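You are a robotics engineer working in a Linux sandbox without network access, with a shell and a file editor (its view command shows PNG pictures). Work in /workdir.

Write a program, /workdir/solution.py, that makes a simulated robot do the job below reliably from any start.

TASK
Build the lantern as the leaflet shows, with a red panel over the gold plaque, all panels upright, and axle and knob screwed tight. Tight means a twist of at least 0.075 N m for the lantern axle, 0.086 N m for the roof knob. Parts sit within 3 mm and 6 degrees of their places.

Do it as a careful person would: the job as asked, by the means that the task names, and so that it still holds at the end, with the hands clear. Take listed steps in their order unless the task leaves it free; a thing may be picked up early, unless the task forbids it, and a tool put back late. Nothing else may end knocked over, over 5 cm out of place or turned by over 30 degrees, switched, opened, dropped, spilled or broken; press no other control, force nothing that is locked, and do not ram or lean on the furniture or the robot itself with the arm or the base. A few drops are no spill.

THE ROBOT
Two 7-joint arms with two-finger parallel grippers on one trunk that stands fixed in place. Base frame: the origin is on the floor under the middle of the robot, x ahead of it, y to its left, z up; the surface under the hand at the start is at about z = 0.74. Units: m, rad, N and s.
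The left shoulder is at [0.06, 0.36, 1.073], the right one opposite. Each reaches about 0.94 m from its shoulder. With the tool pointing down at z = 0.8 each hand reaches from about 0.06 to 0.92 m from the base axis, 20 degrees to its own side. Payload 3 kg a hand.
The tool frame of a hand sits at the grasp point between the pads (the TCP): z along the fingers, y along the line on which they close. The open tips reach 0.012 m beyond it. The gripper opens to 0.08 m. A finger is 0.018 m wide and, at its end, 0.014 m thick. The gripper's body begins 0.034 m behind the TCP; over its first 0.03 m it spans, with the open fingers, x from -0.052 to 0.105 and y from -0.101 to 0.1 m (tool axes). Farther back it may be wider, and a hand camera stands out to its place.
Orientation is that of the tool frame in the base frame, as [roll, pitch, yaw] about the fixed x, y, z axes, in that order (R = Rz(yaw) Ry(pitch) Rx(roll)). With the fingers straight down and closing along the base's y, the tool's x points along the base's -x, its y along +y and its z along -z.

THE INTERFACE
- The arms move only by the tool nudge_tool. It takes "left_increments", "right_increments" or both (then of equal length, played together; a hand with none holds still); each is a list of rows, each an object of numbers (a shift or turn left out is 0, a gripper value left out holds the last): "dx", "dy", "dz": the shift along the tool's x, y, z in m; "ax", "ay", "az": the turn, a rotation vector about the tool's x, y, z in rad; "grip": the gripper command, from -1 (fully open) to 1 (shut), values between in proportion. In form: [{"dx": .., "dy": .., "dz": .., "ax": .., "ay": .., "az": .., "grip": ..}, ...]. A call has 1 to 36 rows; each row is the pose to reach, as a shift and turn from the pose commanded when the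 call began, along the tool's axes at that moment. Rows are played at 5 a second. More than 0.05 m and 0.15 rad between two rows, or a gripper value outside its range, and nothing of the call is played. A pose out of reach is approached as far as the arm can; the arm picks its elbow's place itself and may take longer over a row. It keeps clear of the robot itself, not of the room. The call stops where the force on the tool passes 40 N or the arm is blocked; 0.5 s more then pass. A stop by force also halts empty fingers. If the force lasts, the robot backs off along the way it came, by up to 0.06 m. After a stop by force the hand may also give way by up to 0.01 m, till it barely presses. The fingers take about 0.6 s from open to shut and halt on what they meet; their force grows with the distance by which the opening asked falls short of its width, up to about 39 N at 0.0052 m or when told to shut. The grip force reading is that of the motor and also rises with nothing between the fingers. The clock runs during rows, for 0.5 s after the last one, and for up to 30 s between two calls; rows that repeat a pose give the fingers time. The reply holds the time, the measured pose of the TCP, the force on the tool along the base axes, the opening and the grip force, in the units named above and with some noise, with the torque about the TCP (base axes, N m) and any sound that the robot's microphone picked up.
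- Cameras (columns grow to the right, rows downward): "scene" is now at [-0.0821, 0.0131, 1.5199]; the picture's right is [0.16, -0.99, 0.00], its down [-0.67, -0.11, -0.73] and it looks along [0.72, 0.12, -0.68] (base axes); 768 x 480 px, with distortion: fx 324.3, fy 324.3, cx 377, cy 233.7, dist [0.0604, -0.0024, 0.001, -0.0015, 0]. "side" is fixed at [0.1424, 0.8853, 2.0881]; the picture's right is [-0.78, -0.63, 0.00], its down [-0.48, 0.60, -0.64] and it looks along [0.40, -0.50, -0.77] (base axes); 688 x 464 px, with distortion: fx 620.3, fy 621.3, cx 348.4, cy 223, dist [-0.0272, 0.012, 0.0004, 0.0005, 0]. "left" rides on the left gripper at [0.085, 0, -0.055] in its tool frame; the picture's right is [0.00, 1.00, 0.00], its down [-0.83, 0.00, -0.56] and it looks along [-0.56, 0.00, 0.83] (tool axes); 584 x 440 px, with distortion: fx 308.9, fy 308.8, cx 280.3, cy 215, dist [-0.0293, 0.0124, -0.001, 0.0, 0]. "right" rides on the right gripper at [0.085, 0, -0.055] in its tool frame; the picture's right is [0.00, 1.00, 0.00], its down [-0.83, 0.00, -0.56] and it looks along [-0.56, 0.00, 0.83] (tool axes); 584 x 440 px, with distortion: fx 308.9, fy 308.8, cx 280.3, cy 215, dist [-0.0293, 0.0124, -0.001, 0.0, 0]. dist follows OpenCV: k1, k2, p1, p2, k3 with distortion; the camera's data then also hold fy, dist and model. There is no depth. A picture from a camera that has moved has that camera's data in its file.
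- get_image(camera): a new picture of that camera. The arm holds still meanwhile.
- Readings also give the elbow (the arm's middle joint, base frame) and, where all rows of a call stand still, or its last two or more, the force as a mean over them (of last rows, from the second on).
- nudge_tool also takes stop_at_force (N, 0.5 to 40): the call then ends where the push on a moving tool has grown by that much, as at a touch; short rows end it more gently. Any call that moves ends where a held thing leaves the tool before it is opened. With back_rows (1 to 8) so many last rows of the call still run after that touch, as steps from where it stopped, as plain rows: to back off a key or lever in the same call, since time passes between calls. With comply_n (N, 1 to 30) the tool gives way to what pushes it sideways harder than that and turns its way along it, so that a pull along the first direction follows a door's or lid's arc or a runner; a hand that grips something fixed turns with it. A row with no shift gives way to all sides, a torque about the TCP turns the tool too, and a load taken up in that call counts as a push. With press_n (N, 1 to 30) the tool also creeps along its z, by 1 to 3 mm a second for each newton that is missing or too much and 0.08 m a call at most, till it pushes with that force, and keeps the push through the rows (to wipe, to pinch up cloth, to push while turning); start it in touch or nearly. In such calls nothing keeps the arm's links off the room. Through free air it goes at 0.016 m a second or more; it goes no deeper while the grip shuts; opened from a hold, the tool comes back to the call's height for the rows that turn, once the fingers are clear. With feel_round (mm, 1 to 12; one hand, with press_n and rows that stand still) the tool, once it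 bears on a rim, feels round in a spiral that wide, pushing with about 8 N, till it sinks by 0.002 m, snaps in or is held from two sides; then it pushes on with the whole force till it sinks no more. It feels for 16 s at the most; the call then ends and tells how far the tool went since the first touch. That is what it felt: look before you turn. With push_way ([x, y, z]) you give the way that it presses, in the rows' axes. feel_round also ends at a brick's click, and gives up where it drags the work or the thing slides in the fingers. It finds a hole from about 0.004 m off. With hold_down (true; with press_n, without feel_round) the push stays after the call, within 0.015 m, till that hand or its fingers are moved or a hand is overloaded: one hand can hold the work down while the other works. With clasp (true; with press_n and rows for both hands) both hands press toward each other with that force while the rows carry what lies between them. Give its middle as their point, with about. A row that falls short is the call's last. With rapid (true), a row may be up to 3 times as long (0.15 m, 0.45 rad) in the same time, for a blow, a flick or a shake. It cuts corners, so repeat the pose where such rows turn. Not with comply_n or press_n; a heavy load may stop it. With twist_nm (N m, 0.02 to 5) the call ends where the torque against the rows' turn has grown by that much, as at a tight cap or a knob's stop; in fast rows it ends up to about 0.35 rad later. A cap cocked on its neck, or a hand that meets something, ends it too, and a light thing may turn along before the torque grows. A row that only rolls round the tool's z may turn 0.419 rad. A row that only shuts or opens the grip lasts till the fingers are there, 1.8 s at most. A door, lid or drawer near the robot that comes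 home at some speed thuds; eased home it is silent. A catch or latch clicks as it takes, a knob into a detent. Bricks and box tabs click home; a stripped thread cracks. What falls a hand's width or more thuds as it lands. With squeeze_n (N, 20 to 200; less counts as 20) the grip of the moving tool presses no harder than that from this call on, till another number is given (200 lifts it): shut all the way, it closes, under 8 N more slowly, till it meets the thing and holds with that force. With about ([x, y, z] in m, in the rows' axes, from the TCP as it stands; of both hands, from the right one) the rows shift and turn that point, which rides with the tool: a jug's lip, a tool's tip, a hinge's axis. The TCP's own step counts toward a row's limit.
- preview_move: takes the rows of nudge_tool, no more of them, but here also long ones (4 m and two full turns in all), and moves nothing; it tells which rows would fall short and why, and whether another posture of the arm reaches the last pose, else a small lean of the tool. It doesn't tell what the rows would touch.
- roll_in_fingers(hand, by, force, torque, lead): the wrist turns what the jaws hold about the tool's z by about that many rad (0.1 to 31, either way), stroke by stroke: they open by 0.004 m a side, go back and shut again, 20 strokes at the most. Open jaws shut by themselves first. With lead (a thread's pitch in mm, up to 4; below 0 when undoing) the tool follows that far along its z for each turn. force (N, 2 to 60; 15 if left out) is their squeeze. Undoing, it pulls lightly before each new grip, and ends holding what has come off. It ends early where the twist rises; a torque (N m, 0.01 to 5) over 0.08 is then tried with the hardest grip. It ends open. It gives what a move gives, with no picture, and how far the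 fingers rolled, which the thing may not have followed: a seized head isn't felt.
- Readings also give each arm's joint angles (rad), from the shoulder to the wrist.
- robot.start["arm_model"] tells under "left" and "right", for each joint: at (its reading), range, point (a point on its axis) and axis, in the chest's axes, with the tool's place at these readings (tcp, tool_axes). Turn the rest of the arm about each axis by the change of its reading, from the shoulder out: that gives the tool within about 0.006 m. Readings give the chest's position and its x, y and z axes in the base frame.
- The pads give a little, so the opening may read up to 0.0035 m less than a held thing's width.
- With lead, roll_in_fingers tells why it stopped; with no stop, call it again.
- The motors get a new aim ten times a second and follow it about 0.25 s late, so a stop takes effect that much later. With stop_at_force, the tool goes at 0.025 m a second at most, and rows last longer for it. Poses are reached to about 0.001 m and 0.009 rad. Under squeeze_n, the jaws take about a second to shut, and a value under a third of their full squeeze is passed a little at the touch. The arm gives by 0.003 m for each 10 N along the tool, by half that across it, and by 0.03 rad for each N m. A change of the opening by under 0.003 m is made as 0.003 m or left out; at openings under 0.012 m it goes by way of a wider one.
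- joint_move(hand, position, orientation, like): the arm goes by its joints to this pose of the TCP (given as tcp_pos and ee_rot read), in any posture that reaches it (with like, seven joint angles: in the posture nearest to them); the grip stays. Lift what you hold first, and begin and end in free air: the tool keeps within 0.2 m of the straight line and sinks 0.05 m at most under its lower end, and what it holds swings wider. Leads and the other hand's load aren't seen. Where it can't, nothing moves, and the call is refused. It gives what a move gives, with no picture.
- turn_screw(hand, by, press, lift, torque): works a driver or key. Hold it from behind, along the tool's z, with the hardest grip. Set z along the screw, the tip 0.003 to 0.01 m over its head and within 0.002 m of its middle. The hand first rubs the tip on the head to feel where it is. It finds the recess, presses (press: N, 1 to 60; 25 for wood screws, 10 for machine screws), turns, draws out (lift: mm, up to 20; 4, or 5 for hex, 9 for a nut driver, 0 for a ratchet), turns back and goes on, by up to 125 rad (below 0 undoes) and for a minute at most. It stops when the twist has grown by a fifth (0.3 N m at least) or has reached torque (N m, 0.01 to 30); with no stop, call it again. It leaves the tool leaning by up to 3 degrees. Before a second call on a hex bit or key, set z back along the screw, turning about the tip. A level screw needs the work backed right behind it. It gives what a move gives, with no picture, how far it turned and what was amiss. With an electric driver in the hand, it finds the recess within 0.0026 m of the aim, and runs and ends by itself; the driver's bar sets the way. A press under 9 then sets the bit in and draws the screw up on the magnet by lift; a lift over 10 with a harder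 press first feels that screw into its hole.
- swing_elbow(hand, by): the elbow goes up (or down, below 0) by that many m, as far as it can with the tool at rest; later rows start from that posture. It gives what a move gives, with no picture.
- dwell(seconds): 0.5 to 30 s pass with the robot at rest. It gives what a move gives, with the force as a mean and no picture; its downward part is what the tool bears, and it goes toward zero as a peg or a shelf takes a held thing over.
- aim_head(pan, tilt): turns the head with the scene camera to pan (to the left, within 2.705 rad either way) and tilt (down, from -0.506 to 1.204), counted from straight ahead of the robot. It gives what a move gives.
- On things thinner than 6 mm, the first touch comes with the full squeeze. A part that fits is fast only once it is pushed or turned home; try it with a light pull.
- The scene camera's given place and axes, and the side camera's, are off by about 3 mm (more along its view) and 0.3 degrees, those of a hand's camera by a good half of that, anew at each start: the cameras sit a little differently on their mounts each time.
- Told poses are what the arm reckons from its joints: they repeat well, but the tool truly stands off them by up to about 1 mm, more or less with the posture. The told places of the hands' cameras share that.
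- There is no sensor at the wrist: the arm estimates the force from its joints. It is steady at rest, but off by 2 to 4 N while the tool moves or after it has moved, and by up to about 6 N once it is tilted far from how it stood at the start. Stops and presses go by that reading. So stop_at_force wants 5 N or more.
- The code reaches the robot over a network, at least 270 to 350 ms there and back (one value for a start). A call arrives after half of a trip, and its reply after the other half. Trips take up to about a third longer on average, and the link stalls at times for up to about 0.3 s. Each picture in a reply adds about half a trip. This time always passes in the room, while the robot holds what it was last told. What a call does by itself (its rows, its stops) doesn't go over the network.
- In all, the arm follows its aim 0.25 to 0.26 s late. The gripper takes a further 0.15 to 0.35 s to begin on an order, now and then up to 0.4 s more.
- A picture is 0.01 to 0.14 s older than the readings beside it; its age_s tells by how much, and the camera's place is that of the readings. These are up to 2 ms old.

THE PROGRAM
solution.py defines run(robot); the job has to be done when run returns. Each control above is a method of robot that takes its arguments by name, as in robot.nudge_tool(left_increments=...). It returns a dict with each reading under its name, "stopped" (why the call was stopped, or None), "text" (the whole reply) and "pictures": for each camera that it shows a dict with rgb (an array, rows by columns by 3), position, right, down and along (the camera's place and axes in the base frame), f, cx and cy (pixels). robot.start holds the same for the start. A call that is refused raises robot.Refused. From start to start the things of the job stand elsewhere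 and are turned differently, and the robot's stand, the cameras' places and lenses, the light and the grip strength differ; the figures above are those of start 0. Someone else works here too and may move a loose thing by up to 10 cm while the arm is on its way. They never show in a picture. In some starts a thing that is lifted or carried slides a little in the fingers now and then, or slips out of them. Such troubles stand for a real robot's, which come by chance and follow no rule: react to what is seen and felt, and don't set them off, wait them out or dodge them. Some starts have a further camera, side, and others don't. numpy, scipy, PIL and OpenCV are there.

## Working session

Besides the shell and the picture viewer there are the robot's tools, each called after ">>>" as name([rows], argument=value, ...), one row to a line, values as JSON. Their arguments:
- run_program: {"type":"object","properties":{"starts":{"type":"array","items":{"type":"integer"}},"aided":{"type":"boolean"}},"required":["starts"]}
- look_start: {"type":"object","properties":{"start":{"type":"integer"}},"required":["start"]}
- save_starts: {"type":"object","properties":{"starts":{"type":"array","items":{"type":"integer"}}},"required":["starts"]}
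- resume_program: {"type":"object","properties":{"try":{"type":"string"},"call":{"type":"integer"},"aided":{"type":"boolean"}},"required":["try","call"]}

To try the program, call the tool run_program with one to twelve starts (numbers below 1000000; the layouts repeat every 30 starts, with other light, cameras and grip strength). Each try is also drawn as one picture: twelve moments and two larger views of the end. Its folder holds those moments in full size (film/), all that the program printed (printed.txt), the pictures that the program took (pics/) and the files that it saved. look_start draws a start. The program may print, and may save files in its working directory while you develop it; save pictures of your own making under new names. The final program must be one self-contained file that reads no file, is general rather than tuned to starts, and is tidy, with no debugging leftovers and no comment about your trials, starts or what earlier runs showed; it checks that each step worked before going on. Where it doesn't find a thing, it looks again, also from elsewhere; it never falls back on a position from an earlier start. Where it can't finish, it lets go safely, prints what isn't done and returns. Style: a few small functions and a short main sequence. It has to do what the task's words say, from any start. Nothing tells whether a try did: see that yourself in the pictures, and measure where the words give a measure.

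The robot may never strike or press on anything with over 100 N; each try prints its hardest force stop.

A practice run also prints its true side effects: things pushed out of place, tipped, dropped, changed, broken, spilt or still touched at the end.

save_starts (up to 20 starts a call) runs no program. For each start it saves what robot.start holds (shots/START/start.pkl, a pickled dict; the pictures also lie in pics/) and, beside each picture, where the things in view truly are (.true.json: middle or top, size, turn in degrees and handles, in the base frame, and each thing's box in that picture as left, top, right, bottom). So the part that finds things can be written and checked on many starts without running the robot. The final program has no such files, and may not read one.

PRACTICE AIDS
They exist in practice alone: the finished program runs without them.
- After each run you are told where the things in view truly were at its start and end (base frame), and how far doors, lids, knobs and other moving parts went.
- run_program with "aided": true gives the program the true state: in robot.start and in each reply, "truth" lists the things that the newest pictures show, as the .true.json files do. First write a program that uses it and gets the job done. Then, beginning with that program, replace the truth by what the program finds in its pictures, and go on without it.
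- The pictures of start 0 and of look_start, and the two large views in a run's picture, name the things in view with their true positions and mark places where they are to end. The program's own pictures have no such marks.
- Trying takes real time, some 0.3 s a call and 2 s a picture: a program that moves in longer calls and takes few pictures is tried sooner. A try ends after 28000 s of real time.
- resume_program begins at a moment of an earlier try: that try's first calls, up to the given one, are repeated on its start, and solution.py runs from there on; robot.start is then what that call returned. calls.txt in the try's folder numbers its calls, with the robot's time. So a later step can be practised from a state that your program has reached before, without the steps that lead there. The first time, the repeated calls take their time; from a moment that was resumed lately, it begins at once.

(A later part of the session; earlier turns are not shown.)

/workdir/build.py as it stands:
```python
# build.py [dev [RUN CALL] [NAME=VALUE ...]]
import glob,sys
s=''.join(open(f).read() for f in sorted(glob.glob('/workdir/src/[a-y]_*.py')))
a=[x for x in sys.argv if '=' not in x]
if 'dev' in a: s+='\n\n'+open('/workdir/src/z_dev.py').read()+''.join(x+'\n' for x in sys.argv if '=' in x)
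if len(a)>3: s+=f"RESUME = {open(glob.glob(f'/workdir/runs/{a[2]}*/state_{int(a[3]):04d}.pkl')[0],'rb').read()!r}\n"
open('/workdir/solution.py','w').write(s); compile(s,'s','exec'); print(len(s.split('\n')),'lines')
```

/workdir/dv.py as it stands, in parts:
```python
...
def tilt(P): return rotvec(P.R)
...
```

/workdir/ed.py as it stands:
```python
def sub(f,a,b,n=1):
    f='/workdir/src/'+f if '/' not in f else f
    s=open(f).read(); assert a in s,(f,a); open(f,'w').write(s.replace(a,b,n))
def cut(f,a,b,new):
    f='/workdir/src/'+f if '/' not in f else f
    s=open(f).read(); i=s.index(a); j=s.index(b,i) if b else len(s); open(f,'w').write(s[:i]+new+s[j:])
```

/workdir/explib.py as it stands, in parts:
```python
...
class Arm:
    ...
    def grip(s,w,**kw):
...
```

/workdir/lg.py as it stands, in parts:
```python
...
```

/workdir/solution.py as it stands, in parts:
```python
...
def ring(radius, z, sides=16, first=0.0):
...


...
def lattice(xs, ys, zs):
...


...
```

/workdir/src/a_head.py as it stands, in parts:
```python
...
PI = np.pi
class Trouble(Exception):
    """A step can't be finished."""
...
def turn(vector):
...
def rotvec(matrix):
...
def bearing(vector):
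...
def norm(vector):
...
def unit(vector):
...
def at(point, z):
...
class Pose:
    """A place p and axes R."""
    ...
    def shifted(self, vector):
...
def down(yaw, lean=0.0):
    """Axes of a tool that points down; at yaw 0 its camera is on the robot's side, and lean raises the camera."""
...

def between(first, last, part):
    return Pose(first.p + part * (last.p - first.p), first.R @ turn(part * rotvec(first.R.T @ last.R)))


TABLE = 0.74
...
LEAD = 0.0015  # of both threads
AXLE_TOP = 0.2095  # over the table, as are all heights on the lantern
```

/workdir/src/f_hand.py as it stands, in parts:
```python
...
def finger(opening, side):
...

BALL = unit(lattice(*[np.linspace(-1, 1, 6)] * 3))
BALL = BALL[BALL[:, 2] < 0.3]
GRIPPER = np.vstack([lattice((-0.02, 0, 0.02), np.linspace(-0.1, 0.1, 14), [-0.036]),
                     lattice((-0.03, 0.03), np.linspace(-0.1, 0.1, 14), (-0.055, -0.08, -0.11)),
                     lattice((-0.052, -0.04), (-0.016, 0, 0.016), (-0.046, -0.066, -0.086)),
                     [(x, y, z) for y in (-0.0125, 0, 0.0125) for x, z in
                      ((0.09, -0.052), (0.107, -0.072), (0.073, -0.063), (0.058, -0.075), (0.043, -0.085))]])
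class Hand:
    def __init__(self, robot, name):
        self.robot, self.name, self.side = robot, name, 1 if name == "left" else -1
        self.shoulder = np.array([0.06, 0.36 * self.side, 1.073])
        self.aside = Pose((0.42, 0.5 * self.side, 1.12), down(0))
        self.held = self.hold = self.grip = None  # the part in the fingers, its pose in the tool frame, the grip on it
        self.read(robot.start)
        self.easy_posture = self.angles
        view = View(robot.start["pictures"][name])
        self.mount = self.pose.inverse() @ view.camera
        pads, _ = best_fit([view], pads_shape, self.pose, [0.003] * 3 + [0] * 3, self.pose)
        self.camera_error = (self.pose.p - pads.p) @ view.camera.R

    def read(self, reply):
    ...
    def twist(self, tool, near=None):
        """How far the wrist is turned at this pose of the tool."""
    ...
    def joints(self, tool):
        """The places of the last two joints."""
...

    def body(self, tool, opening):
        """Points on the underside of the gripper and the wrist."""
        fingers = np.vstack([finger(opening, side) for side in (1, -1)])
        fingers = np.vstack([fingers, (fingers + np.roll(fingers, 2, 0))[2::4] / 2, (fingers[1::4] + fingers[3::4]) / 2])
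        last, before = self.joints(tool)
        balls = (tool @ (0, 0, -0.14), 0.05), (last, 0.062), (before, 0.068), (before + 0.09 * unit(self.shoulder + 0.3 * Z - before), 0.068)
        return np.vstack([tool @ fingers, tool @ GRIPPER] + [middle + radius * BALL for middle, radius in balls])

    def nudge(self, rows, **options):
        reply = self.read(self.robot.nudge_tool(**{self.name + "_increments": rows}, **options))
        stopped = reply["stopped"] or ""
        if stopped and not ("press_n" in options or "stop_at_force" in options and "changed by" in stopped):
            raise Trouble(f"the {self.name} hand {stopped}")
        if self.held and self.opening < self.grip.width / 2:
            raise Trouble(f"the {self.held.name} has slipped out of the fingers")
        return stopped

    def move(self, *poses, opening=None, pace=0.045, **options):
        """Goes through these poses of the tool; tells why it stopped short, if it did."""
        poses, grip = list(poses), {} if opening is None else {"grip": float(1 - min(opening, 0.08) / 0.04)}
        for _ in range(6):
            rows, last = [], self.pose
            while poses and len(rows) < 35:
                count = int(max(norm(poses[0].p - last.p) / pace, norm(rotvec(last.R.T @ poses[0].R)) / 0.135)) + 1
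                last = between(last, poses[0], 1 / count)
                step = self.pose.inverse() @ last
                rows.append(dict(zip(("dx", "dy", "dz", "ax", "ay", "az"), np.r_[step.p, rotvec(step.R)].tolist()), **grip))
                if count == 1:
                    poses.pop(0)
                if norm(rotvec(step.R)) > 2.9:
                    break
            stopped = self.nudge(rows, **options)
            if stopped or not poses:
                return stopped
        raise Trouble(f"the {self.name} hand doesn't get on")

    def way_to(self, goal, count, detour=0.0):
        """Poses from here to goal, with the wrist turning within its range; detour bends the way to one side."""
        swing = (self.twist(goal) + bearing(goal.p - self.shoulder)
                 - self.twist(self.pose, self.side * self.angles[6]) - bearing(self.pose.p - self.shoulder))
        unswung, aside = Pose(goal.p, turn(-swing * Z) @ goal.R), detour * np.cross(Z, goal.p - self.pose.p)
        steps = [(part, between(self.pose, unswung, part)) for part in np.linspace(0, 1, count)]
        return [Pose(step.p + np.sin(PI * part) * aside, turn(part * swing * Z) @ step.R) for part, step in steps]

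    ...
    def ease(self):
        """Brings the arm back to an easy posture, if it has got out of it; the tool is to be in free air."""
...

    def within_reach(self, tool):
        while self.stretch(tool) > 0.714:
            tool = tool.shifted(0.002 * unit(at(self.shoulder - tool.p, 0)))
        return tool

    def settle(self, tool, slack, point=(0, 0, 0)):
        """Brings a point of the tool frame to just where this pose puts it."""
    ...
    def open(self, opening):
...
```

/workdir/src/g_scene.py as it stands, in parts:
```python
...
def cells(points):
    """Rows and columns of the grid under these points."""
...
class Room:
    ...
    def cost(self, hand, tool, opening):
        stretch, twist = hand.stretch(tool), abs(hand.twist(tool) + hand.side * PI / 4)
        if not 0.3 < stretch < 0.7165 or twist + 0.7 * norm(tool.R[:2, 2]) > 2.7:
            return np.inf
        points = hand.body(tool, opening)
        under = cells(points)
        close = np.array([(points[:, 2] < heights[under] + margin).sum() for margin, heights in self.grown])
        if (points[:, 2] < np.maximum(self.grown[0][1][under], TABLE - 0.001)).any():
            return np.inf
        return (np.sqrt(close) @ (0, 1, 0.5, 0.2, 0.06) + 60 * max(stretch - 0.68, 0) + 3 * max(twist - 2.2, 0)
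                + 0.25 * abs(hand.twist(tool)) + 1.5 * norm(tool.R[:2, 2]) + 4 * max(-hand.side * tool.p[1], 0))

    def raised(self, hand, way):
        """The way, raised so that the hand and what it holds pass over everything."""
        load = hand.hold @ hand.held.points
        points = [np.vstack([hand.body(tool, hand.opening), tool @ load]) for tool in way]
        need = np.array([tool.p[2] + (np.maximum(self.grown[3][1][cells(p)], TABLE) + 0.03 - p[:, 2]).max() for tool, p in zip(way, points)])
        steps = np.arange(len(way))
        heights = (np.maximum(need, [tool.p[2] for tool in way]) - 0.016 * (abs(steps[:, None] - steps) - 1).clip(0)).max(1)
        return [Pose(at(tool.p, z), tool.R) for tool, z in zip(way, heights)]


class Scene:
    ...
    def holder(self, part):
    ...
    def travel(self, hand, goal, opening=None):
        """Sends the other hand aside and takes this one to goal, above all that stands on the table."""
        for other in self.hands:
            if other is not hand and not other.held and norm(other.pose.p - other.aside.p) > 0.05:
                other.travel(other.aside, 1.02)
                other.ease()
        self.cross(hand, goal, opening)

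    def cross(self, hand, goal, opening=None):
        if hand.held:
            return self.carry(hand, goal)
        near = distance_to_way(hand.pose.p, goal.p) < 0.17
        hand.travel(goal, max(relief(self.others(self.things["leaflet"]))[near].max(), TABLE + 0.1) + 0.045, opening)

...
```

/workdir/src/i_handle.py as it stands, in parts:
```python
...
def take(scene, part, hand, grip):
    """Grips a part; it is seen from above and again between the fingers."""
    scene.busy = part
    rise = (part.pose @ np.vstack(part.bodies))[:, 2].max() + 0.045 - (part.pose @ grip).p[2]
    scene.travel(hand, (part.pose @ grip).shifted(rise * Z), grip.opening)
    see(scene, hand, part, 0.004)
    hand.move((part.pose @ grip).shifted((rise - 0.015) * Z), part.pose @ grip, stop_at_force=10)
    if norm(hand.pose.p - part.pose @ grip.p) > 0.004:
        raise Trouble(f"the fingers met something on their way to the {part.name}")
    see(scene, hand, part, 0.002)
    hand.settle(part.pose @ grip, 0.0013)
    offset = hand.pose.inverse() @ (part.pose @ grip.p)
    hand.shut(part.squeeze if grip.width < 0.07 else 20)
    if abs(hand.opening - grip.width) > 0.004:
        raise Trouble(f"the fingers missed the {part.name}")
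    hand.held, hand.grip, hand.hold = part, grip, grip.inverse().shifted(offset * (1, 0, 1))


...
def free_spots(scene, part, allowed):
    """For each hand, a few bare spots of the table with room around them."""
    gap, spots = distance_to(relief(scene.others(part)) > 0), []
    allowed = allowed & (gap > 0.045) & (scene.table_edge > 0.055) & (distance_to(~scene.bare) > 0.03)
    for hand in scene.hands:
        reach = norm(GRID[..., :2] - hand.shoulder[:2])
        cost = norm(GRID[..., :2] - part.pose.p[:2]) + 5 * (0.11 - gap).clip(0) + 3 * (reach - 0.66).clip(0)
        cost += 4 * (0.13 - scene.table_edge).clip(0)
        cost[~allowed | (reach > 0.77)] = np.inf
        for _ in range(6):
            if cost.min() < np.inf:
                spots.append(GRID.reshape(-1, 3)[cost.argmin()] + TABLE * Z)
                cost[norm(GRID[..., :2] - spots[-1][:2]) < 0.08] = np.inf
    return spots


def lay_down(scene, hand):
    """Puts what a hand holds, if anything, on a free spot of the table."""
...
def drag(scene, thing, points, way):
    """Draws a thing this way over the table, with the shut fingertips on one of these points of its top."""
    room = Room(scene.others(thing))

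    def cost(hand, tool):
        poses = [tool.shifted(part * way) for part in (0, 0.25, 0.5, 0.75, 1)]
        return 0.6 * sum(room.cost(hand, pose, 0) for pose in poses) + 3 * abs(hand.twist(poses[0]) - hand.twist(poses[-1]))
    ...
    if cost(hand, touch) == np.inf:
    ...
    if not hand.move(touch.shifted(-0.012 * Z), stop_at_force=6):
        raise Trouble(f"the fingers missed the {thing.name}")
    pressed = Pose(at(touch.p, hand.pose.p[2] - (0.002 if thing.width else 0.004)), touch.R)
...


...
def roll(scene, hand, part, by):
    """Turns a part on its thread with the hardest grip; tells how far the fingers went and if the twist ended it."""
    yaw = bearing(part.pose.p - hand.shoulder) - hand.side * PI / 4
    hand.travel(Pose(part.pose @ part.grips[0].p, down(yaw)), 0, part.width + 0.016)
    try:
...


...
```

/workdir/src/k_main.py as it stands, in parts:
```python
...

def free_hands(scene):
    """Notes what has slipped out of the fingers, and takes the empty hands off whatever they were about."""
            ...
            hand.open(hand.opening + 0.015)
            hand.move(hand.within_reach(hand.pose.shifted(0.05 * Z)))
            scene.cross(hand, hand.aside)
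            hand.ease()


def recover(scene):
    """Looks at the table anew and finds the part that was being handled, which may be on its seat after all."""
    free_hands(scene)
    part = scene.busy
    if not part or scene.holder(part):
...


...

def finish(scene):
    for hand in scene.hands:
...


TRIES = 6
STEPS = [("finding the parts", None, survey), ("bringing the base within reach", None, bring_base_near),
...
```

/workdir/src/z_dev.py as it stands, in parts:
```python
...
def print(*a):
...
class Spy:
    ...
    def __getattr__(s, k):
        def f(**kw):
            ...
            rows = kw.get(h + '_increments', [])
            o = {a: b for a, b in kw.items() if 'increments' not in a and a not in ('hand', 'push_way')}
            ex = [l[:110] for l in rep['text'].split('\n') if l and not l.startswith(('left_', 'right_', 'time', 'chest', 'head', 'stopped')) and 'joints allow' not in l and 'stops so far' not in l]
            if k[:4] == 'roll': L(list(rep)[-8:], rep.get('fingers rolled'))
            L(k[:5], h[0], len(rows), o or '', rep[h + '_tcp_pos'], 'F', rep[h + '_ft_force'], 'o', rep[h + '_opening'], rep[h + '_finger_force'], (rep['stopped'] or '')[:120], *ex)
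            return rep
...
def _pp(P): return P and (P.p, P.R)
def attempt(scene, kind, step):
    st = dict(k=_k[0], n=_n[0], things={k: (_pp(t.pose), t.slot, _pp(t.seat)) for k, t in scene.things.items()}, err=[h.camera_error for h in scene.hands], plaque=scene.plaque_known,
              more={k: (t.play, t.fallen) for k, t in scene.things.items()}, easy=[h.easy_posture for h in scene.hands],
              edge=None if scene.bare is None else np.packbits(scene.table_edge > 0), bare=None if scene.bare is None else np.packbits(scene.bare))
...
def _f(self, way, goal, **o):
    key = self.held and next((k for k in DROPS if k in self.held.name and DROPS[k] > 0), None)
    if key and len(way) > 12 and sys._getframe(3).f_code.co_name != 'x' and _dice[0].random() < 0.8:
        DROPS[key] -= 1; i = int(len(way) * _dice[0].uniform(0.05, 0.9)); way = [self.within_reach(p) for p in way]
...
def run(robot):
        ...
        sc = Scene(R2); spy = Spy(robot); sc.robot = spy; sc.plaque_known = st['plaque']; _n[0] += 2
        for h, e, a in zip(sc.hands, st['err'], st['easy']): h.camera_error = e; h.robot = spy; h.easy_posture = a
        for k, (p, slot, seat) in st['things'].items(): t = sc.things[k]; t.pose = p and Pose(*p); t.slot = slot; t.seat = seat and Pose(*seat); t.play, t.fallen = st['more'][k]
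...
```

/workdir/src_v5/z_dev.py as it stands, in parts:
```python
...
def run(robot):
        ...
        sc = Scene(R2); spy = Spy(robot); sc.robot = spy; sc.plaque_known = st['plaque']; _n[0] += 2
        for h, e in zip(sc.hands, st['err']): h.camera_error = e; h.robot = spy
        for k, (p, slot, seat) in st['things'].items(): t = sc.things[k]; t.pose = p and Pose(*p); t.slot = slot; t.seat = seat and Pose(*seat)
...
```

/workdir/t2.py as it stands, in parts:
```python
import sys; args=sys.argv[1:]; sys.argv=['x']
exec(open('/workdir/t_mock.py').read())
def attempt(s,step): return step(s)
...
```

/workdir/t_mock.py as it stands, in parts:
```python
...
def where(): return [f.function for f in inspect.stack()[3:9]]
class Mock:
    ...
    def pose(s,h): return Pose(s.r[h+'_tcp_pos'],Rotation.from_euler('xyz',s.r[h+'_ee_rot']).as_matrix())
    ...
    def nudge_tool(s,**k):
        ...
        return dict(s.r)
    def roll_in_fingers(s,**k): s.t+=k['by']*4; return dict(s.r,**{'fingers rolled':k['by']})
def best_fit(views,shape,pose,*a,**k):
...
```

```bash
cd /workdir && python lg.py 027_start72 100 122 | grep -v '<genexpr>' | cut -c1-330; echo; python lg.py 027_start71 118 125 | grep -v '<genexpr>'; echo;  python lg.py 027_start70 25 46 | grep -v -e '<genexpr>' -e ' fit '; grep -n "reach\|joint" runs/027_start72/log.txt | tail -12 | cut -c1-600
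```

```text
[100 262s] nudge l 8 [.6895 .1539 .8089] F [.5 1.5 .1] o .042 .2
[101 262s] fit st post [.6211 .1455 .7516] d [0 .4 -.2] [-7 3 -1] share .58
[102 265s] nudge l 2 {sf: 10} [.6908 .1535 .7603] F [1.1 2.8 1.4] o .042 .1
[103 265s] fit st post [.6195 .145 .7521] d [-1.6 -.5 .5] [-6 -4 -1] share .58
[104 267s] nudge l 1 [.6889 .1537 .7617] F [1.8 2.2 1.5] o .042 .1
[105 269s] nudge l 1 {squeeze_n: 200} [.689 .1538 .7618] F [.2 2.1 1.0] o .0224 22.7
[105 269s] > hand_over left
[106 276s] nudge l 28 [.6261 .0762 1.0436] F [-.6 -1.7 -1.7] o .0224 22.7
[106 276s] DROP post 2
[107 278s] nudge l 4 [.6147 .0796 1.0669] F [1.1 -1.5 -.9] o .0344 .0 left hand out of reach approached as far as the arm can: row 2 (row 2: joint 5 6 at its end (1 is at the sho heard: thud
[108 279s] nudge l 1 {squeeze_n: 200} [.6146 .0794 1.067] F [1.2 -1.6 -.9] o .0 15.9
[108 279s] PRINT trouble: injected drop
[108 279s] > recover
[109 282s] dwell r 0 {seconds: 2} [.4203 -.4998 1.1197] F [.0 1.1 .0] o .0798 .0
[110 283s] nudge l 1 [.6146 .0794 1.067] F [1.1 -1.6 -.9] o .0151 .2
[111 284s] nudge l 2 [.612 .0786 1.1157] F [-1.7 -2.6 -1.1] o .0151 .1
[112 288s] nudge l 18 [.5337 .2659 1.1163] F [.1 .0 -1.9] o .0151 .0 left hand out of reach approached as far as the arm can: row 9 (row 9: joint 6 7 at its end (1 is at the sho
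[112 288s] PRINT trouble: the left hand doesnt reach [.42 .5 1.12]
[112 288s] > recover
[113 289s] nudge l 1 [.533 .2649 1.1165] F [.2 -1.0 -1.3] o .03 .1
[114 290s] nudge l 2 [.532 .2643 1.1231] F [-1.1 -.6 -1.2] o .03 .1 left hand out of reach approached as far as the arm can: row 1 (row 1: joint 6 7 at its end (1 is at the sho
[115 291s] nudge l 12 [.5302 .2675 1.122] F [1.6 1.0 .9] o .03 .1 left hand out of reach approached as far as the arm can: row 2 (row 2: joint 6 7 at its end (1 is at the sho
[115 291s] PRINT trouble: the left hand doesnt reach [.42 .5 1.12]
[115 291s] > recover
[116 292s] nudge l 1 [.5302 .2674 1.122] F [1.6 .8 .9] o .0451 .1
[117 294s] nudge l 2 [.5296 .2673 1.1281] F [1.6 -1.4 -.9] o .0451 .0 left hand out of reach approached as far as the arm can: row 1 (row 1: joint 6 7 at its end (1 is at the sho
[118 295s] nudge l 12 [.5285 .2712 1.1263] F [-.5 -.8 -.1] o .0451 .0 left hand out of reach approached as far as the arm can: row 2 (row 2: joint 6 7 at its end (1 is at the sho
[118 295s] PRINT trouble: the left hand doesnt reach [.42 .5 1.12]
[118 295s] > recover
[119 296s] nudge l 1 [.5283 .2709 1.1266] F [-.2 .0 -.4] o .0599 .1
[120 297s] nudge l 2 [.5274 .2702 1.1329] F [-1.5 -.1 -.9] o .0599 .1 left hand out of reach approached as far as the arm can: row 1 (row 1: joint 6 7 at its end (1 is at the sho
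[121 298s] nudge l 12 [.5254 .2734 1.1309] F [-.5 .2 -1.6] o .0599 .0 left hand out of reach approached as far as the arm can: row 2 (row 2: joint 6 7 at its end (1 is at the sho
[121 298s] PRINT trouble: the left hand doesnt reach [.42 .5 1.12]
[121 298s] PRINT Stopped: no success in 6 tries. Not done: post in socket 2 red panel on side 1
[121 298s] > lay_down left
[122 300s] nudge l 12 [.5235 .2766 1.1298] F [2.4 -.6 -.7] o .0599 .1 left hand out of reach approached as far as the arm can: row 2 (row 2: joint 6 7 at its end (1 is at the sho
[122 300s] PRINT The hands arent clear: the left hand doesnt reach [.42 .5 1.12]

[118 298s] nudge l 18 [.7838 .1209 .884] F [-.4 .5 .4] o .0799 .1
[120 305s] nudge l 28 [.7733 .0955 .8837] F [.5 -1.5 .1] o .0799 .1
[122 309s] nudge l 26 [.7711 .099 .9927] F [1.1 -1.8 .0] o .0799 .1 left hand out of reach approached as far as the arm can: row 10 (row 10: the arm is stretched; short by .002
[123 313s] nudge l 23 [.7887 .1022 .9927] F [.3 -2.3 .4] o .0799 .1 left hand out of reach approached as far as the arm can: row 16 (row 16: joint 7 at its end (1 is at the shou
[123 313s] PRINT trouble: the left hand doesnt reach [.79 .1 .88]
[123 313s] > recover
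[124 314s] nudge l 1 [.7887 .1037 .9922] F [.5 -2.2 -.5] o .0799 .0
[125 315s] nudge l 2 [.7886 .1035 1.0012] F [1.2 -1.2 -1.4] o .0799 .1 left hand out of reach approached as far as the arm can: row 1 (row 1: joint 7 at its end (1 is at the should

[25 60s] nudge l 2 {sf: 6} [.6719 .6058 .7541] F [-1.3 -.7 1.7] o .0514 20.4 TOUCH2
[26 62s] nudge l 1 [.6719 .6058 .7541] F [-1.3 -.8 1.6] o .0703 .0
[27 63s] nudge l 2 [.6717 .6063 .8245] F [-2.2 -1.1 -1.0] o .0703 .0
[27 63s] > lay_down left
[27 63s] > lay_down right
[28 70s] nudge l 29 [.4697 .3192 .8252] F [-2.3 -1.4 -.1] o .0799 .0
[29 70s] knob [.4732 .331 .7522] [.79 .61 0] share .75
[29 70s] > stand_up knob
[29 70s] plan knob left [-.004 0 .013] .025 twists .70 .67 stretch .317 .433 cost .9 .9 lean .40 [.536 .618 .7522] .0s
[29 70s] > take knob left
[30 78s] nudge l 32 [.4828 .3391 .8095] F [-2.0 -1.8 -1.4] o .0422 .2
[32 82s] nudge l 2 {sf: 10} [.4832 .3387 .7559] F [-.8 -.4 .1] o .0422 .1
[34 84s] nudge l 1 [.483 .3374 .7575] F [-1.8 -2.2 -.4] o .0422 .1
[35 85s] nudge l 1 {squeeze_n: 200} [.4827 .3372 .758] F [1.5 .3 .0] o .0252 40.9
[36 93s] nudge l 35 [.5512 .6132 .8892] F [.2 -1.9 .9] o .0252 40.8
[37 96s] nudge l 8 [.541 .6304 .7762] F [.7 .1 -1.2] o .0252 41.0
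[39 99s] nudge l 2 {sf: 6} [.5412 .6311 .7579] F [-.9 -.8 1.1] o .0252 40.8 TOUCH2
[40 100s] nudge l 1 [.5412 .6312 .7579] F [-1.1 -.4 .6] o .0411 .1
[41 101s] nudge l 2 [.5403 .6297 .8277] F [-.1 -3.3 -.1] o .0411 .2
[42 105s] nudge l 14 [.5642 .6487 .8278] F [-1.2 -.7 3.0] o .0799 .0
[43 105s] knob [.5331 .6211 .7522] [.4 .92 0] share .73
[43 105s] > stand_up knob
[43 105s] plan knob left [-.004 0 .013] .025 twists .64 -.01 stretch .627 .477 cost 2.3 .9 lean .84 [.596 .678 .7425] .1s
[43 105s] > take knob left
[44 108s] nudge l 12 [.5489 .6375 .9323] F [-2.3 .3 2.1] o .0429 .1 left hand out of reach approached as far as the arm can: row 8 (row 8: joint 1 at its end (1 is at the should
[44 108s] PRINT trouble: the left hand doesnt reach [.54 .63 .81]
[44 108s] > recover
[45 110s] nudge l 1 [.5492 .6373 .9323] F [-3.4 1.3 2.4] o .0581 .0
[46 111s] nudge l 2 [.5488 .6361 .9697] F [-3.2 .0 1.0] o .0581 .0 left hand out of reach approached as far as the arm can: row 2 (row 2: joint 1 at its end (1 is at the should
292:[112 288s] PRINT trouble: the left hand doesn't reach [0.42 0.5  1.12]
295:[114 290s] nudge l 2  [0.532, 0.2643, 1.1231] F [-1.1, -0.6, -1.2] o 0.03 0.1  left hand out of reach, approached as far as the arm can: row 1 (row 1: joint 6, 7 at its end (1 is at the sho
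296:[115 291s] nudge l 12  [0.5302, 0.2675, 1.122] F [1.6, 1.0, 0.9] o 0.03 0.1  left hand out of reach, approached as far as the arm can: row 2 (row 2: joint 6, 7 at its end (1 is at the sho
297:[115 291s] PRINT trouble: the left hand doesn't reach [0.42 0.5  1.12]
300:[117 294s] nudge l 2  [0.5296, 0.2673, 1.1281] F [1.6, -1.4, -0.9] o 0.0451 0.0  left hand out of reach, approached as far as the arm can: row 1 (row 1: joint 6, 7 at its end (1 is at the sho
301:[118 295s] nudge l 12  [0.5285, 0.2712, 1.1263] F [-0.5, -0.8, -0.1] o 0.0451 0.0  left hand out of reach, approached as far as the arm can: row 2 (row 2: joint 6, 7 at its end (1 is at the sho
302:[118 295s] PRINT trouble: the left hand doesn't reach [0.42 0.5  1.12]
305:[120 297s] nudge l 2  [0.5274, 0.2702, 1.1329] F [-1.5, -0.1, -0.9] o 0.0599 0.1  left hand out of reach, approached as far as the arm can: row 1 (row 1: joint 6, 7 at its end (1 is at the sho
306:[121 298s] nudge l 12  [0.5254, 0.2734, 1.1309] F [-0.5, 0.2, -1.6] o 0.0599 0.0  left hand out of reach, approached as far as the arm can: row 2 (row 2: joint 6, 7 at its end (1 is at the sho
307:[121 298s] PRINT trouble: the left hand doesn't reach [0.42 0.5  1.12]
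310:[122 300s] nudge l 12  [0.5235, 0.2766, 1.1298] F [2.4, -0.6, -0.7] o 0.0599 0.1  left hand out of reach, approached as far as the arm can: row 2 (row 2: joint 6, 7 at its end (1 is at the sho
311:[122 300s] PRINT The hands aren't clear: the left hand doesn't reach [0.42 0.5  1.12]
```

```bash
cd /workdir && ls runs/027_start70 | head -30; head -c 700 runs/027_start70/calls.txt; echo; ls runs/027_start70/pics | head -5; cat runs/027_start70/pics/$(ls runs/027_start70/pics | grep json | sed -n 8p) | head -c 1200
```

```text
calls.txt
film
film.png
log.txt
pics
printed.txt
solution.py
state_0000.pkl
state_0005.pkl
state_0094.pkl
state_0198.pkl
state_0211.pkl
1 3.7 s nudge_tool
2 7.8 s nudge_tool
3 8.3 s get_image
4 8.9 s get_image
5 9.3 s get_image
6 15.8 s nudge_tool
7 19.6 s nudge_tool
8 20.0 s get_image
9 23.4 s nudge_tool
10 23.8 s get_image
11 26.0 s nudge_tool
12 30.9 s nudge_tool
13 31.3 s get_image
14 33.2 s nudge_tool
15 34.7 s nudge_tool
16 36.0 s nudge_tool
17 39.6 s nudge_tool
18 39.9 s get_image
19 43.1 s nudge_tool
20 43.6 s get_image
21 45.9 s nudge_tool
22 53.9 s nudge_tool
23 57.6 s nudge_tool
24 58.0 s get_image
25 60.4 s nudge_tool
26 61.8 s nudge_tool
27 63.3 s nudge_tool
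28 70.0 s nudge_tool
29 70.4 s get_image
30 78.5 s nudge_tool
31 78.8 s get_image
32 82.1 s nudge_tool
33 82.5 s get_image
34 83.8 s nudge_tool
35 85.3 s nu
000_left.json
000_left.png
000_right.json
000_right.png
000_scene.json
{"position": [0.5382, 0.0703, 0.9137], "right": [0.5033, 0.8641, -0.0042], "down": [0.7143, -0.4132, 0.5649], "along": [0.4864, -0.2874, -0.8251], "f": 308.9, "cx": 280.3, "cy": 215.0, "fy": 308.8, "dist": [-0.0293, 0.0124, -0.001, 0.0, 0], "model": "radial", "age_s": 0.028}
```

```bash
cd /workdir && python lg.py 027_start71 144 156 | grep -v '<genexpr>' | cut -c1-330;  python lg.py 027_start73 70 112 | grep -v -e '<genexpr>' -e ' fit ' -e search | cut -c1-230
```

```text
[144 362s] nudge r 6 [.4206 -.4999 1.1195] F [.3 -1.0 -.6] o .0799 .0
[145 366s] nudge l 12 [.7737 .0966 .8842] F [.5 .1 -.1] o .0799 .0
[147 373s] nudge l 28 [.7842 .1224 .8838] F [-.7 .5 1.6] o .0799 .0
[149 378s] nudge l 18 [.7922 .1034 .8836] F [-1.1 -.3 2.1] o .0799 .1
[150 378s] > hunt post 3
[150 378s] hunt [.7792 .1087 .7513] [.95 -.32 0]
[150 378s] > fit_any_way post 3
[150 378s] fit fit_any_way post [.7121 .1318 .7492] d [0 0 0] [-3 1 0] share .72
[150 378s] fit fit_any_way post [.7121 .1318 .7492] d [0 0 0] [-1 0 0] share .72
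[150 378s] fit_any_way [.7778 .1092 .7499] [.95 -.33 .01] .72
[150 378s] located [.7778 .1092 .7517] [.69 .72 0] axis [.95 -.33 0]
[150 378s] plan post 3 left [.0046 .0039 .015] .0235 twists .00 .00 stretch .628 .628 cost 4.1 4.1 lean .11 [.7121 .1318 .7517] .3s
[150 378s] > take post 3 left
[151 394s] nudge l 26 [.7285 .1277 .9933] F [.3 -.3 1.6] o .042 .0
[152 396s] nudge l 6 [.727 .1281 .809] F [-.3 -1.3 1.2] o .042 .1
[153 396s] fit st post [.712 .1313 .7518] d [-.1 -.5 .1] [-3 0 1] share .66
[154 400s] nudge l 2 {sf: 10} [.7325 .1252 .783] F [1.0 .0 .4] o .042 .1 stopped in row 2 (left hand): the arm was blocked (hand on something outside); the commanded pose is now the measured on the left wrist l
[154 400s] PRINT trouble: the left hand stopped in row 2 (left hand): the arm was blocked (hand on something outside); the commanded pose is now the measured one
[154 400s] > recover
[155 401s] nudge l 1 [.7324 .1248 .7825] F [.8 -.2 .7] o .0571 .2 the left wrist leant on something up to 9 N hardest press of base trunk or arm so far: 45 N
[156 402s] nudge l 2 [.7317 .1251 .8307] F [.4 -1.9 -.9] o .0571 .1 the left wrist leant on something up to 8 N hardest press of base trunk or arm so far: 45 N
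[71 166s] knob [.6036 -.5247 .7522] [-.66 -.75 0] share .41
[71 166s] > locate post 3
[71 166s] > hunt post 3
[71 166s] hunt [.5648 .3203 .7781] [-.1 .99 .1]
[72 182s] nudge r 6 [.4203 -.499 1.1197] F [-.4 1.0 -.8] o .08 .0
[73 185s] nudge l 11 [.5539 .3129 .9103] F [1.1 1.7 -.7] o .08 .0
[75 190s] nudge l 21 [.5638 .3331 .9101] F [1.0 1.0 -1.2] o .08 .1
[77 195s] nudge l 16 [.6097 .3204 .9835] F [1.0 -.4 .4] o .08 .0
[78 195s] > hunt post 3
[78 195s] hunt [.5699 .3205 .7685] [-.05 .99 -.09]
[78 195s] > fit_any_way post 3
[78 195s] fit_any_way [.57 .3197 .7729] [.04 -1 -.02] .58
[78 195s] located [.57 .3197 .7729] [.95 .3 -.02] axis [.04 -1 -.02]
[78 195s] > draw_free post 3
[78 195s] > drag post 3
[78 195s] PRINT trouble: no hand gets at the post 3
[78 195s] > recover
[79 211s] nudge l 1 [.6096 .3203 .9836] F [.7 -.4 .7] o .08 .1
[80 213s] nudge l 2 [.6095 .3204 1.0344] F [.8 -.1 -2.2] o .08 .1
[81 219s] nudge l 24 [.4286 .4937 1.1158] F [1.3 .4 -2.9] o .08 .0
[82 220s] nudge l 2 [.4196 .4992 1.1201] F [1.8 1.5 -2.2] o .08 .0
[83 221s] nudge r 1 [.4203 -.499 1.1194] F [-1.4 .2 -1.3] o .08 .0
[84 222s] nudge r 2 [.42 -.4991 1.1698] F [-1.2 -.4 -3.0] o .08 .1
[85 224s] nudge r 4 [.4204 -.4997 1.1196] F [-.9 .3 -.5] o .08 .1
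[85 224s] > survey
[86 227s] nudge l 10 [.6601 .2806 1.1206] F [.2 1.9 -1.3] o .08 .1
[87 230s] nudge r 12 [.6591 -.1991 1.1218] F [-.2 -.2 -2.5] o .08 .1
[90 234s] nudge l 8 [.6006 .5005 1.1214] F [1.5 2.3 -2.3] o .08 .1
[91 236s] nudge r 6 [.6415 -.048 1.1199] F [-.9 -1.0 -2.4] o .08 .1
[94 241s] nudge r 14 [.6004 -.5007 1.1206] F [-.9 -.6 -2.7] o .08 .1
[95 245s] nudge l 14 [.6398 .0504 1.1186] F [1.7 1.3 -1.3] o .08 .0
[98 245s] knob [.5889 -.54 .74] [0 0 1] share .44
[98 245s] > locate post 3
[98 245s] > hunt post 3
[98 245s] hunt [.5652 .3202 .7773] [-.11 .99 .13]
[99 260s] nudge r 6 [.4198 -.4995 1.1198] F [-.6 -.7 -1.9] o .08 .0
[100 263s] nudge l 11 [.5552 .3129 .9088] F [1.1 .4 -.4] o .08 .0
[102 270s] nudge l 26 [.5755 .3229 .9924] F [.1 .3 -.3] o .08 .0
[103 272s] nudge l 5 [.5767 .3233 .9094] F [.1 1.0 -.2] o .08 .0
[105 277s] nudge l 19 [.5575 .3302 .9101] F [.7 1.2 -1.1] o .08 .1
[106 277s] > hunt post 3
[106 277s] hunt [.5705 .321 .7735] [-.04 1 .04]
[106 277s] > fit_any_way post 3
[106 277s] fit_any_way [.57 .3186 .7718] [.04 -1 -.01] .55
[106 277s] located [.57 .3186 .7718] [.96 .28 -.01] axis [.04 -1 -.01]
[106 277s] > draw_free post 3
[106 277s] > drag post 3
[106 277s] PRINT trouble: no hand gets at the post 3
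[106 277s] > recover
[107 292s] nudge l 1 [.5576 .3305 .9097] F [.8 .4 .2] o .08 .0
[108 293s] nudge l 2 [.5572 .3302 .96] F [2.1 1.3 -3.8] o .08 .1
[109 297s] nudge l 11 [.4202 .4987 1.1201] F [1.7 .5 -2.7] o .08 .0
[110 298s] nudge r 1 [.4205 -.4998 1.1195] F [-1.4 -1.0 -1.2] o .08 .0
[111 299s] nudge r 2 [.4203 -.5002 1.1703] F [-.4 -.5 -2.8] o .08 .1
[112 301s] nudge r 4 [.4204 -.5001 1.1199] F [-2.0 .8 -1.0] o .08 .0
[112 301s] > survey
```

```bash
cd /workdir && cp -r src src_v6
python - <<'E'
from ed import *
# tilt helper
sub('a_head.py','''def between(first, last, part):''','''def tilt(axes):
    """The shortest turn that takes a tool from pointing down to these axes' z."""
    return unit(np.cross(axes[:, 2], Z)) * np.arccos(np.clip(-axes[2, 2], -1, 1))


def between(first, last, part):''')
sub('a_head.py','AXLE_TOP = 0.2095','FREE_AIR = 1.2\nAXLE_TOP = 0.2095')
f='f_hand.py'
sub(f,'np.linspace(-1, 1, 6)] * 3))\nBALL = BALL[BALL[:, 2] < 0.3]','np.linspace(-1, 1, 7)] * 3))\nBALL = np.unique(BALL[(BALL[:, 2] < 0.3) & BALL.any(1)].round(2), axis=0)')
sub(f,'''BALL = unit(lattice(*[np.linspace(-1, 1, 7)] * 3))
BALL = np.unique(BALL[(BALL[:, 2] < 0.3) & BALL.any(1)].round(2), axis=0)''','''BALL = np.vstack([ring(np.sin(a), -np.cos(a), 1 + int(20 * np.sin(a))) for a in np.linspace(0, 1.8, 7)])''')
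sub(f,'lattice((-0.02, 0, 0.02), np.linspace(-0.1, 0.1, 14), [-0.036])','lattice(np.linspace(-0.02, 0.02, 4), np.linspace(-0.1, 0.1, 16), [-0.036])')
sub(f,'''        self.read(robot.start)
        self.easy_posture = self.angles
''','''        self.read(robot.start)
        self.aim, self.failed_aims = self.pose, []
''')
cut(f,'    def body(self, tool, opening):','    def nudge(','''    def wrist(self, tool):
        """Points on the underside of the wrist."""
        last, before = self.joints(tool)
        forearm = before + 0.09 * unit(self.shoulder + 0.3 * Z - before)
        balls = (tool @ (0, 0, -0.14), 0.05), (last, 0.062), (before, 0.068), (forearm, 0.068)
        return np.vstack([middle + radius * BALL for middle, radius in balls])

    def body(self, tool, opening):
        """Points on the underside of the gripper and the wrist."""
        fingers = np.vstack([finger(opening, side) for side in (1, -1)])
        fingers = np.vstack([fingers, (fingers + np.roll(fingers, 2, 0))[2::4] / 2, (fingers[1::4] + fingers[3::4]) / 2])
        return np.vstack([tool @ fingers, tool @ GRIPPER, self.wrist(tool)])

    def failure(self, what):
        """Notes that the last aim was a bad one."""
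        self.failed_aims.append(self.aim)
        return Trouble(f"the {self.name} hand {what}")

''')
cut(f,'    def nudge(','    def move(','''    def nudge(self, rows, **options):
        reply = self.read(self.robot.nudge_tool(**{self.name + "_increments": rows}, **options))
        stopped = reply["stopped"] or ""
        if self.held and (self.opening < self.grip.width / 2 or "left the tool" in stopped):
            raise Trouble(f"the {self.held.name} has slipped out of the fingers")
        if stopped and not ("press_n" in options or "stop_at_force" in options and "changed by" in stopped):
            raise self.failure(stopped)
        return stopped

''')
sub(f,'''        for _ in range(6):
            rows, last''','''        self.aim = poses[-1]
        for _ in range(6):
            rows, last''')
sub(f,'raise Trouble(f"the {self.name} hand doesn\'t get on")','raise self.failure("doesn\'t get on")')
cut(f,'        unswung, aside =','    def within_reach(','''        way, first, last = goal.p - self.pose.p, tilt(self.pose.R), tilt(goal.R)
        return [Pose(self.pose.p + part * way + np.sin(PI * part) * detour * np.cross(Z, way),
                     turn(first + part * (last - first)) @ turn(part * swing * Z) @ turn(-first) @ self.pose.R)
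                for part in np.linspace(0, 1, count)]

    def is_at(self, goal):
        return norm(self.pose.p - goal.p) < 0.015 and norm(rotvec(self.pose.R.T @ goal.R)) < 0.1

    def swing_over(self, goal):
        """Rises to free air and goes by the joints to an easy posture over goal."""
        start, end = (self.within_reach(Pose(at(pose.p, max(pose.p[2], FREE_AIR)), pose.R)) for pose in (self.pose, goal))
        self.move(start)
        easy = [-self.side * bearing(goal.p - self.shoulder), 0, 0, 1.8, 0, 1.1, self.side * self.twist(goal)]
        with suppress(self.robot.Refused):
            self.read(self.robot.joint_move(hand=self.name, position=end.p.tolist(), like=[float(angle) for angle in easy],
                                            orientation=Rotation.from_matrix(end.R).as_euler("xyz").tolist()))

    def follow(self, way, goal, cramp=2.2, **options):
        """Rises to the way, follows it and goes down to goal; an arm that sticks or winds up beyond cramp is unwound."""
        way = [self.within_reach(pose) for pose in way]
        clear = [self.pose.shifted(0.025 * Z)] if way[0].p[2] > self.pose.p[2] + 0.03 else []
        self.move(*clear, *way, goal, **options)
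        if not self.is_at(goal) or max(map(abs, self.angles[0:5:2])) > cramp:
            self.swing_over(goal)
            self.move(way[-1], way[-1], goal, **options)
        if not self.is_at(goal):
            raise self.failure(f"doesn't reach {goal.p.round(2)}")

    def travel(self, goal, height, **options):
        self.follow([Pose(at(pose.p, max(height, pose.p[2])), pose.R) for pose in self.way_to(goal, 4)], goal, **options)

    def go_aside(self):
        self.travel(self.aside, self.aside.p[2], cramp=1)

''')
g='g_scene.py'
sub(g,'twist + 0.7 * norm(tool.R[:2, 2]) > 2.7','twist + 0.7 * norm(tool.R[:2, 2]) > 2.6')
cut(g,'        points = hand.body(tool, opening)\n        under','    def raised(','''        points, wrist = hand.body(tool, opening), hand.wrist(tool)
        under = cells(points)
        if (points[:, 2] < np.maximum(self.grown[0][1][under], TABLE - 0.001)).any() or (wrist[:, 2] < self.grown[2][1][cells(wrist)]).any():
            return np.inf
        close = np.array([(points[:, 2] < heights[under] + margin).sum() for margin, heights in self.grown])
        failures = sum(norm((aim.p - tool.p)[:2]) < 0.03 and (aim.R * tool.R).sum() > 2.9 for aim in hand.failed_aims)
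        return (np.sqrt(close) @ (0, 1, 0.5, 0.2, 0.06) + 60 * max(stretch - 0.68, 0) + 3 * max(twist - 2.2, 0) + 4 * failures
                + 0.25 * abs(hand.twist(tool)) + 1.5 * norm(tool.R[:2, 2]) + 4 * max(-hand.side * tool.p[1], 0))

''')
sub(g,'''                other.travel(other.aside, 1.02)
                other.ease()
''','''                other.go_aside()
''')
sub(g,'TABLE + 0.1) + 0.045, opening)','TABLE + 0.1) + 0.045, opening=opening)')
i='i_handle.py'
sub(i,'raise Trouble(f"the fingers met something on their way to the {part.name}")','raise hand.failure(f"met something on its way to the {part.name}")')
sub(i,'hand.settle(part.pose @ grip, 0.0013)','hand.settle(Pose(at(part.pose @ grip.p, hand.pose.p[2]), part.pose.R @ grip.R), 0.0013)')
sub(i,'raise Trouble(f"the fingers missed the {part.name}")','raise hand.failure(f"missed the {part.name}")')
sub(i,'raise Trouble(f"the fingers missed the {thing.name}")','raise hand.failure(f"missed the {thing.name}")')
sub(i,'down(yaw)), 0, part.width + 0.016)','down(yaw)), 0, opening=part.width + 0.016)')
k='k_main.py'
sub(k,'''            hand.move(hand.within_reach(hand.pose.shifted(0.05 * Z)))
            scene.cross(hand, hand.aside)
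            hand.ease()
''','''            hand.move(hand.within_reach(hand.pose @ Pose(-0.05 * Z)))
            hand.go_aside()
''')
cut(k,'def attempt(','def finish(','''def next_part(scene, kind):
    """One in the fingers, else one that lies in the lantern's way, else the nearest in its rack, which makes room for the rest."""
    def turn_of(part):
        astray = part.fallen * np.sign(norm((part.pose @ part.middle - scene.base.pose.p)[:2]) - 0.2)
        return not scene.holder(part), astray, part.pose.p[0]
    return min((part for part in scene.parts(kind) if not part.seat), key=turn_of)


def attempt(scene, kind, step):
    """Does a step, with a part of this kind if it takes one; after trouble it looks and tries again."""
    parts = []
    for tries in range(TRIES):
        try:
            if tries:
                recover(scene)
            if kind and not any(part.seat for part in parts):
                parts = [next_part(scene, kind)]
            scene.busy = parts[0] if parts else None
            return step(scene, *parts)
        except Trouble as trouble:
            print("trouble:", trouble)
    raise Trouble(f"no success in {TRIES} tries")


''')
sub(k,'        scene.cross(hand, hand.aside)\n\n\nTRIES','        hand.go_aside()\n\n\nTRIES')
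z='z_dev.py'
sub(z,", easy=[h.easy_posture for h in scene.hands]","")
sub(z,"for h, e, a in zip(sc.hands, st['err'], st['easy']): h.camera_error = e; h.robot = spy; h.easy_posture = a","for h, e in zip(sc.hands, st['err']): h.camera_error = e; h.robot = spy")
sub(z,"rep[h + '_finger_force'], (rep","rep[h + '_finger_force'], 'q', np.round(rep[h + '_joint angles'], 1), (rep")
sub(z,"if a not in ('hand', 'push_way')}","if a not in ('hand', 'push_way', 'like', 'orientation', 'position')}") if "if a not in ('hand', 'push_way')}" in open('src/z_dev.py').read() else sub(z,"and a not in ('hand', 'push_way')}","and a not in ('hand', 'push_way', 'like', 'orientation', 'position')}")
sub(z,"if key and len(way) > 12 and sys._getframe(3).f_code.co_name != 'x' and","if key and len(way) > 12 and 'hand_over' not in [f.name for f in traceback.extract_stack()] and self.pose.p[2] < 0.97 and")
E
python build.py && python - <<'E'
import re
exec(open('/workdir/solution.py').read())
print(len(BALL), len(GRIPPER))
from scipy.spatial import cKDTree
u=unit(np.random.normal(size=(5000,3))); u=u[u[:,2]<0.1]
print(cKDTree(BALL).query(u)[0].max()*0.068)
print(tilt(down(0.3,0.5)), turn(-tilt(down(0.3,0.5)))@down(0.3,0.5)-down(0.3))
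E
```

```text
1512 lines
94 181
0.01442130198300931
[-0.1477601   0.47766824  0.        ] [[-3.33066907e-16 -5.55111512e-17 -9.41624740e-17]
 [-5.55111512e-17  1.11022302e-16 -5.64585304e-17]
 [ 1.59573726e-16 -2.30009645e-17 -1.11022302e-16]]
```

```bash
cd /workdir && python - <<'E'
from ed import *
k='k_main.py'
sub(k,'''def recover(scene):
    """Looks at the table anew and finds the part that was being handled, which may be on its seat after all."""
    free_hands(scene)
''','''def recover(scene, new_grip):
    """Looks at the table anew and finds the part that was being handled, which may be on its seat after all."""
    free_hands(scene)
    if new_grip:
        put_away(scene)
''')
sub(k,'recover(scene)\n','recover(scene, new_grip=tries == TRIES // 2)\n')
cut(k,'def finish(','TRIES = 6','')
sub(k,'def free_hands(','''def put_away(scene):
    for hand in scene.hands:
        lay_down(scene, hand)
        hand.go_aside()


def free_hands(''')
sub(k,'finish(scene)','put_away(scene)')
sub(k,'TRIES = 6','TRIES = 8')
sub('/workdir/t_mock.py',"    def roll_in_fingers(","""    def joint_move(s,hand,position,orientation,like):
        s.t+=5; builtins.print('  joint_move',hand,np.round(position,2),where()); s.r[hand+'_tcp_pos']=position; s.r[hand+'_ee_rot']=orientation; s.r[hand+'_joint angles']=[0]*6+[like[6]]; return dict(s.r,stopped=None)
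    def roll_in_fingers(""")
E
head -5 t_search.py; python build.py; (python t_mock.py 0 $(seq 0 14) > tmp/m1.txt 2>&1 &  python t_mock.py 0 $(seq 15 29) > tmp/m2.txt 2>&1; wait); cat tmp/m1.txt tmp/m2.txt | cut -c1-200
```

```text
exec(open('dv.py').read())
def fingers(tool,o):
    return [tool@np.array([(a*x,s*(o/2+y),z) for a in(1,-1) for x,y,z in((.01,-.001,.013),(.01,.015,.013),(.012,-.001,-.04),(.012,.03,-.04))]) for s in(1,-1)]
def views_survey(s):
    run=f'007_start{s}'; vs=[V(run,n) for n in('002_left','003_right','004_scene')]
1514 lines
Traceback (most recent call last):
  File "/workdir/t_mock.py", line 67, in <module>
    t=time.time(); run(m); print(n,'calls',m.n,'pics',m.pics,'sim time',round(m.t),'cpu',round(time.time()-t),'drops',STAT['drops'],'drags',STAT['drags'])
                   ~~~^^^
  File "/workdir/src/k_main.py", line 72, in run
    attempt(scene, kind, step)
    ~~~~~~~^^^^^^^^^^^^^^^^^^^
  File "/workdir/src/k_main.py", line 52, in attempt
    return step(scene, *parts)
  File "/workdir/t_mock.py", line 57, in survey
    for hand,spot in sorted(zip(scene.hands,LOOKOUTS[0]),key=lambda m:abs(m[0].pose.p[1])-abs(m[1][1])): scene.cross(hand,hand.within_reach(Pose((*spot,1.12),down(0,.35))),None if hand.held else .08)
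                                                                                                         ~~~~~~~~~~~^^^^^^^^^^^^^^^^^^^^^^^^^^^^^^^^^^^^^^^^^^^^^^^^^^^^^^^^^^^^^^^^^^^^^^^^^^^^^^^^^^^
  File "/workdir/src/g_scene.py", line 151, in cross
    hand.travel(goal, max(relief(self.others(self.things["leaflet"]))[near].max(), TABLE + 0.1) + 0.045, opening=opening)
    ~~~~~~~~~~~^^^^^^^^^^^^^^^^^^^^^^^^^^^^^^^^^^^^^^^^^^^^^^^^^^^^^^^^^^^^^^^^^^^^^^^^^^^^^^^^^^^^^^^^^^^^^^^^^^^^^^^^^^
  File "/workdir/src/f_hand.py", line 144, in travel
    self.follow([Pose(at(pose.p, max(height, pose.p[2])), pose.R) for pose in self.way_to(goal, 4)], goal, **options)
                                                                              ~~~~~~~~~~~^^^^^^^^^
  File "/workdir/src/f_hand.py", line 115, in way_to
    way, first, last = goal.p - self.pose.p, tilt(self.pose.R), tilt(goal.R)
                                             ~~~~^^^^^^^^^^^^^
  File "<string>", line 47, in tilt
AttributeError: 'numpy.ndarray' object has no attribute 'R'
Traceback (most recent call last):
  File "/workdir/t_mock.py", line 67, in <module>
    t=time.time(); run(m); print(n,'calls',m.n,'pics',m.pics,'sim time',round(m.t),'cpu',round(time.time()-t),'drops',STAT['drops'],'drags',STAT['drags'])
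                   ~~~^^^
  File "/workdir/src/k_main.py", line 72, in run
    attempt(scene, kind, step)
    ~~~~~~~^^^^^^^^^^^^^^^^^^^
  File "/workdir/src/k_main.py", line 52, in attempt
    return step(scene, *parts)
  File "/workdir/t_mock.py", line 57, in survey
    for hand,spot in sorted(zip(scene.hands,LOOKOUTS[0]),key=lambda m:abs(m[0].pose.p[1])-abs(m[1][1])): scene.cross(hand,hand.within_reach(Pose((*spot,1.12),down(0,.35))),None if hand.held else .08)
                                                                                                         ~~~~~~~~~~~^^^^^^^^^^^^^^^^^^^^^^^^^^^^^^^^^^^^^^^^^^^^^^^^^^^^^^^^^^^^^^^^^^^^^^^^^^^^^^^^^^^
  File "/workdir/src/g_scene.py", line 151, in cross
    hand.travel(goal, max(relief(self.others(self.things["leaflet"]))[near].max(), TABLE + 0.1) + 0.045, opening=opening)
    ~~~~~~~~~~~^^^^^^^^^^^^^^^^^^^^^^^^^^^^^^^^^^^^^^^^^^^^^^^^^^^^^^^^^^^^^^^^^^^^^^^^^^^^^^^^^^^^^^^^^^^^^^^^^^^^^^^^^^
  File "/workdir/src/f_hand.py", line 144, in travel
    self.follow([Pose(at(pose.p, max(height, pose.p[2])), pose.R) for pose in self.way_to(goal, 4)], goal, **options)
                                                                              ~~~~~~~~~~~^^^^^^^^^
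  File "/workdir/src/f_hand.py", line 115, in way_to
    way, first, last = goal.p - self.pose.p, tilt(self.pose.R), tilt(goal.R)
                                             ~~~~^^^^^^^^^^^^^
  File "<string>", line 47, in tilt
AttributeError: 'numpy.ndarray' object has no attribute 'R'
```

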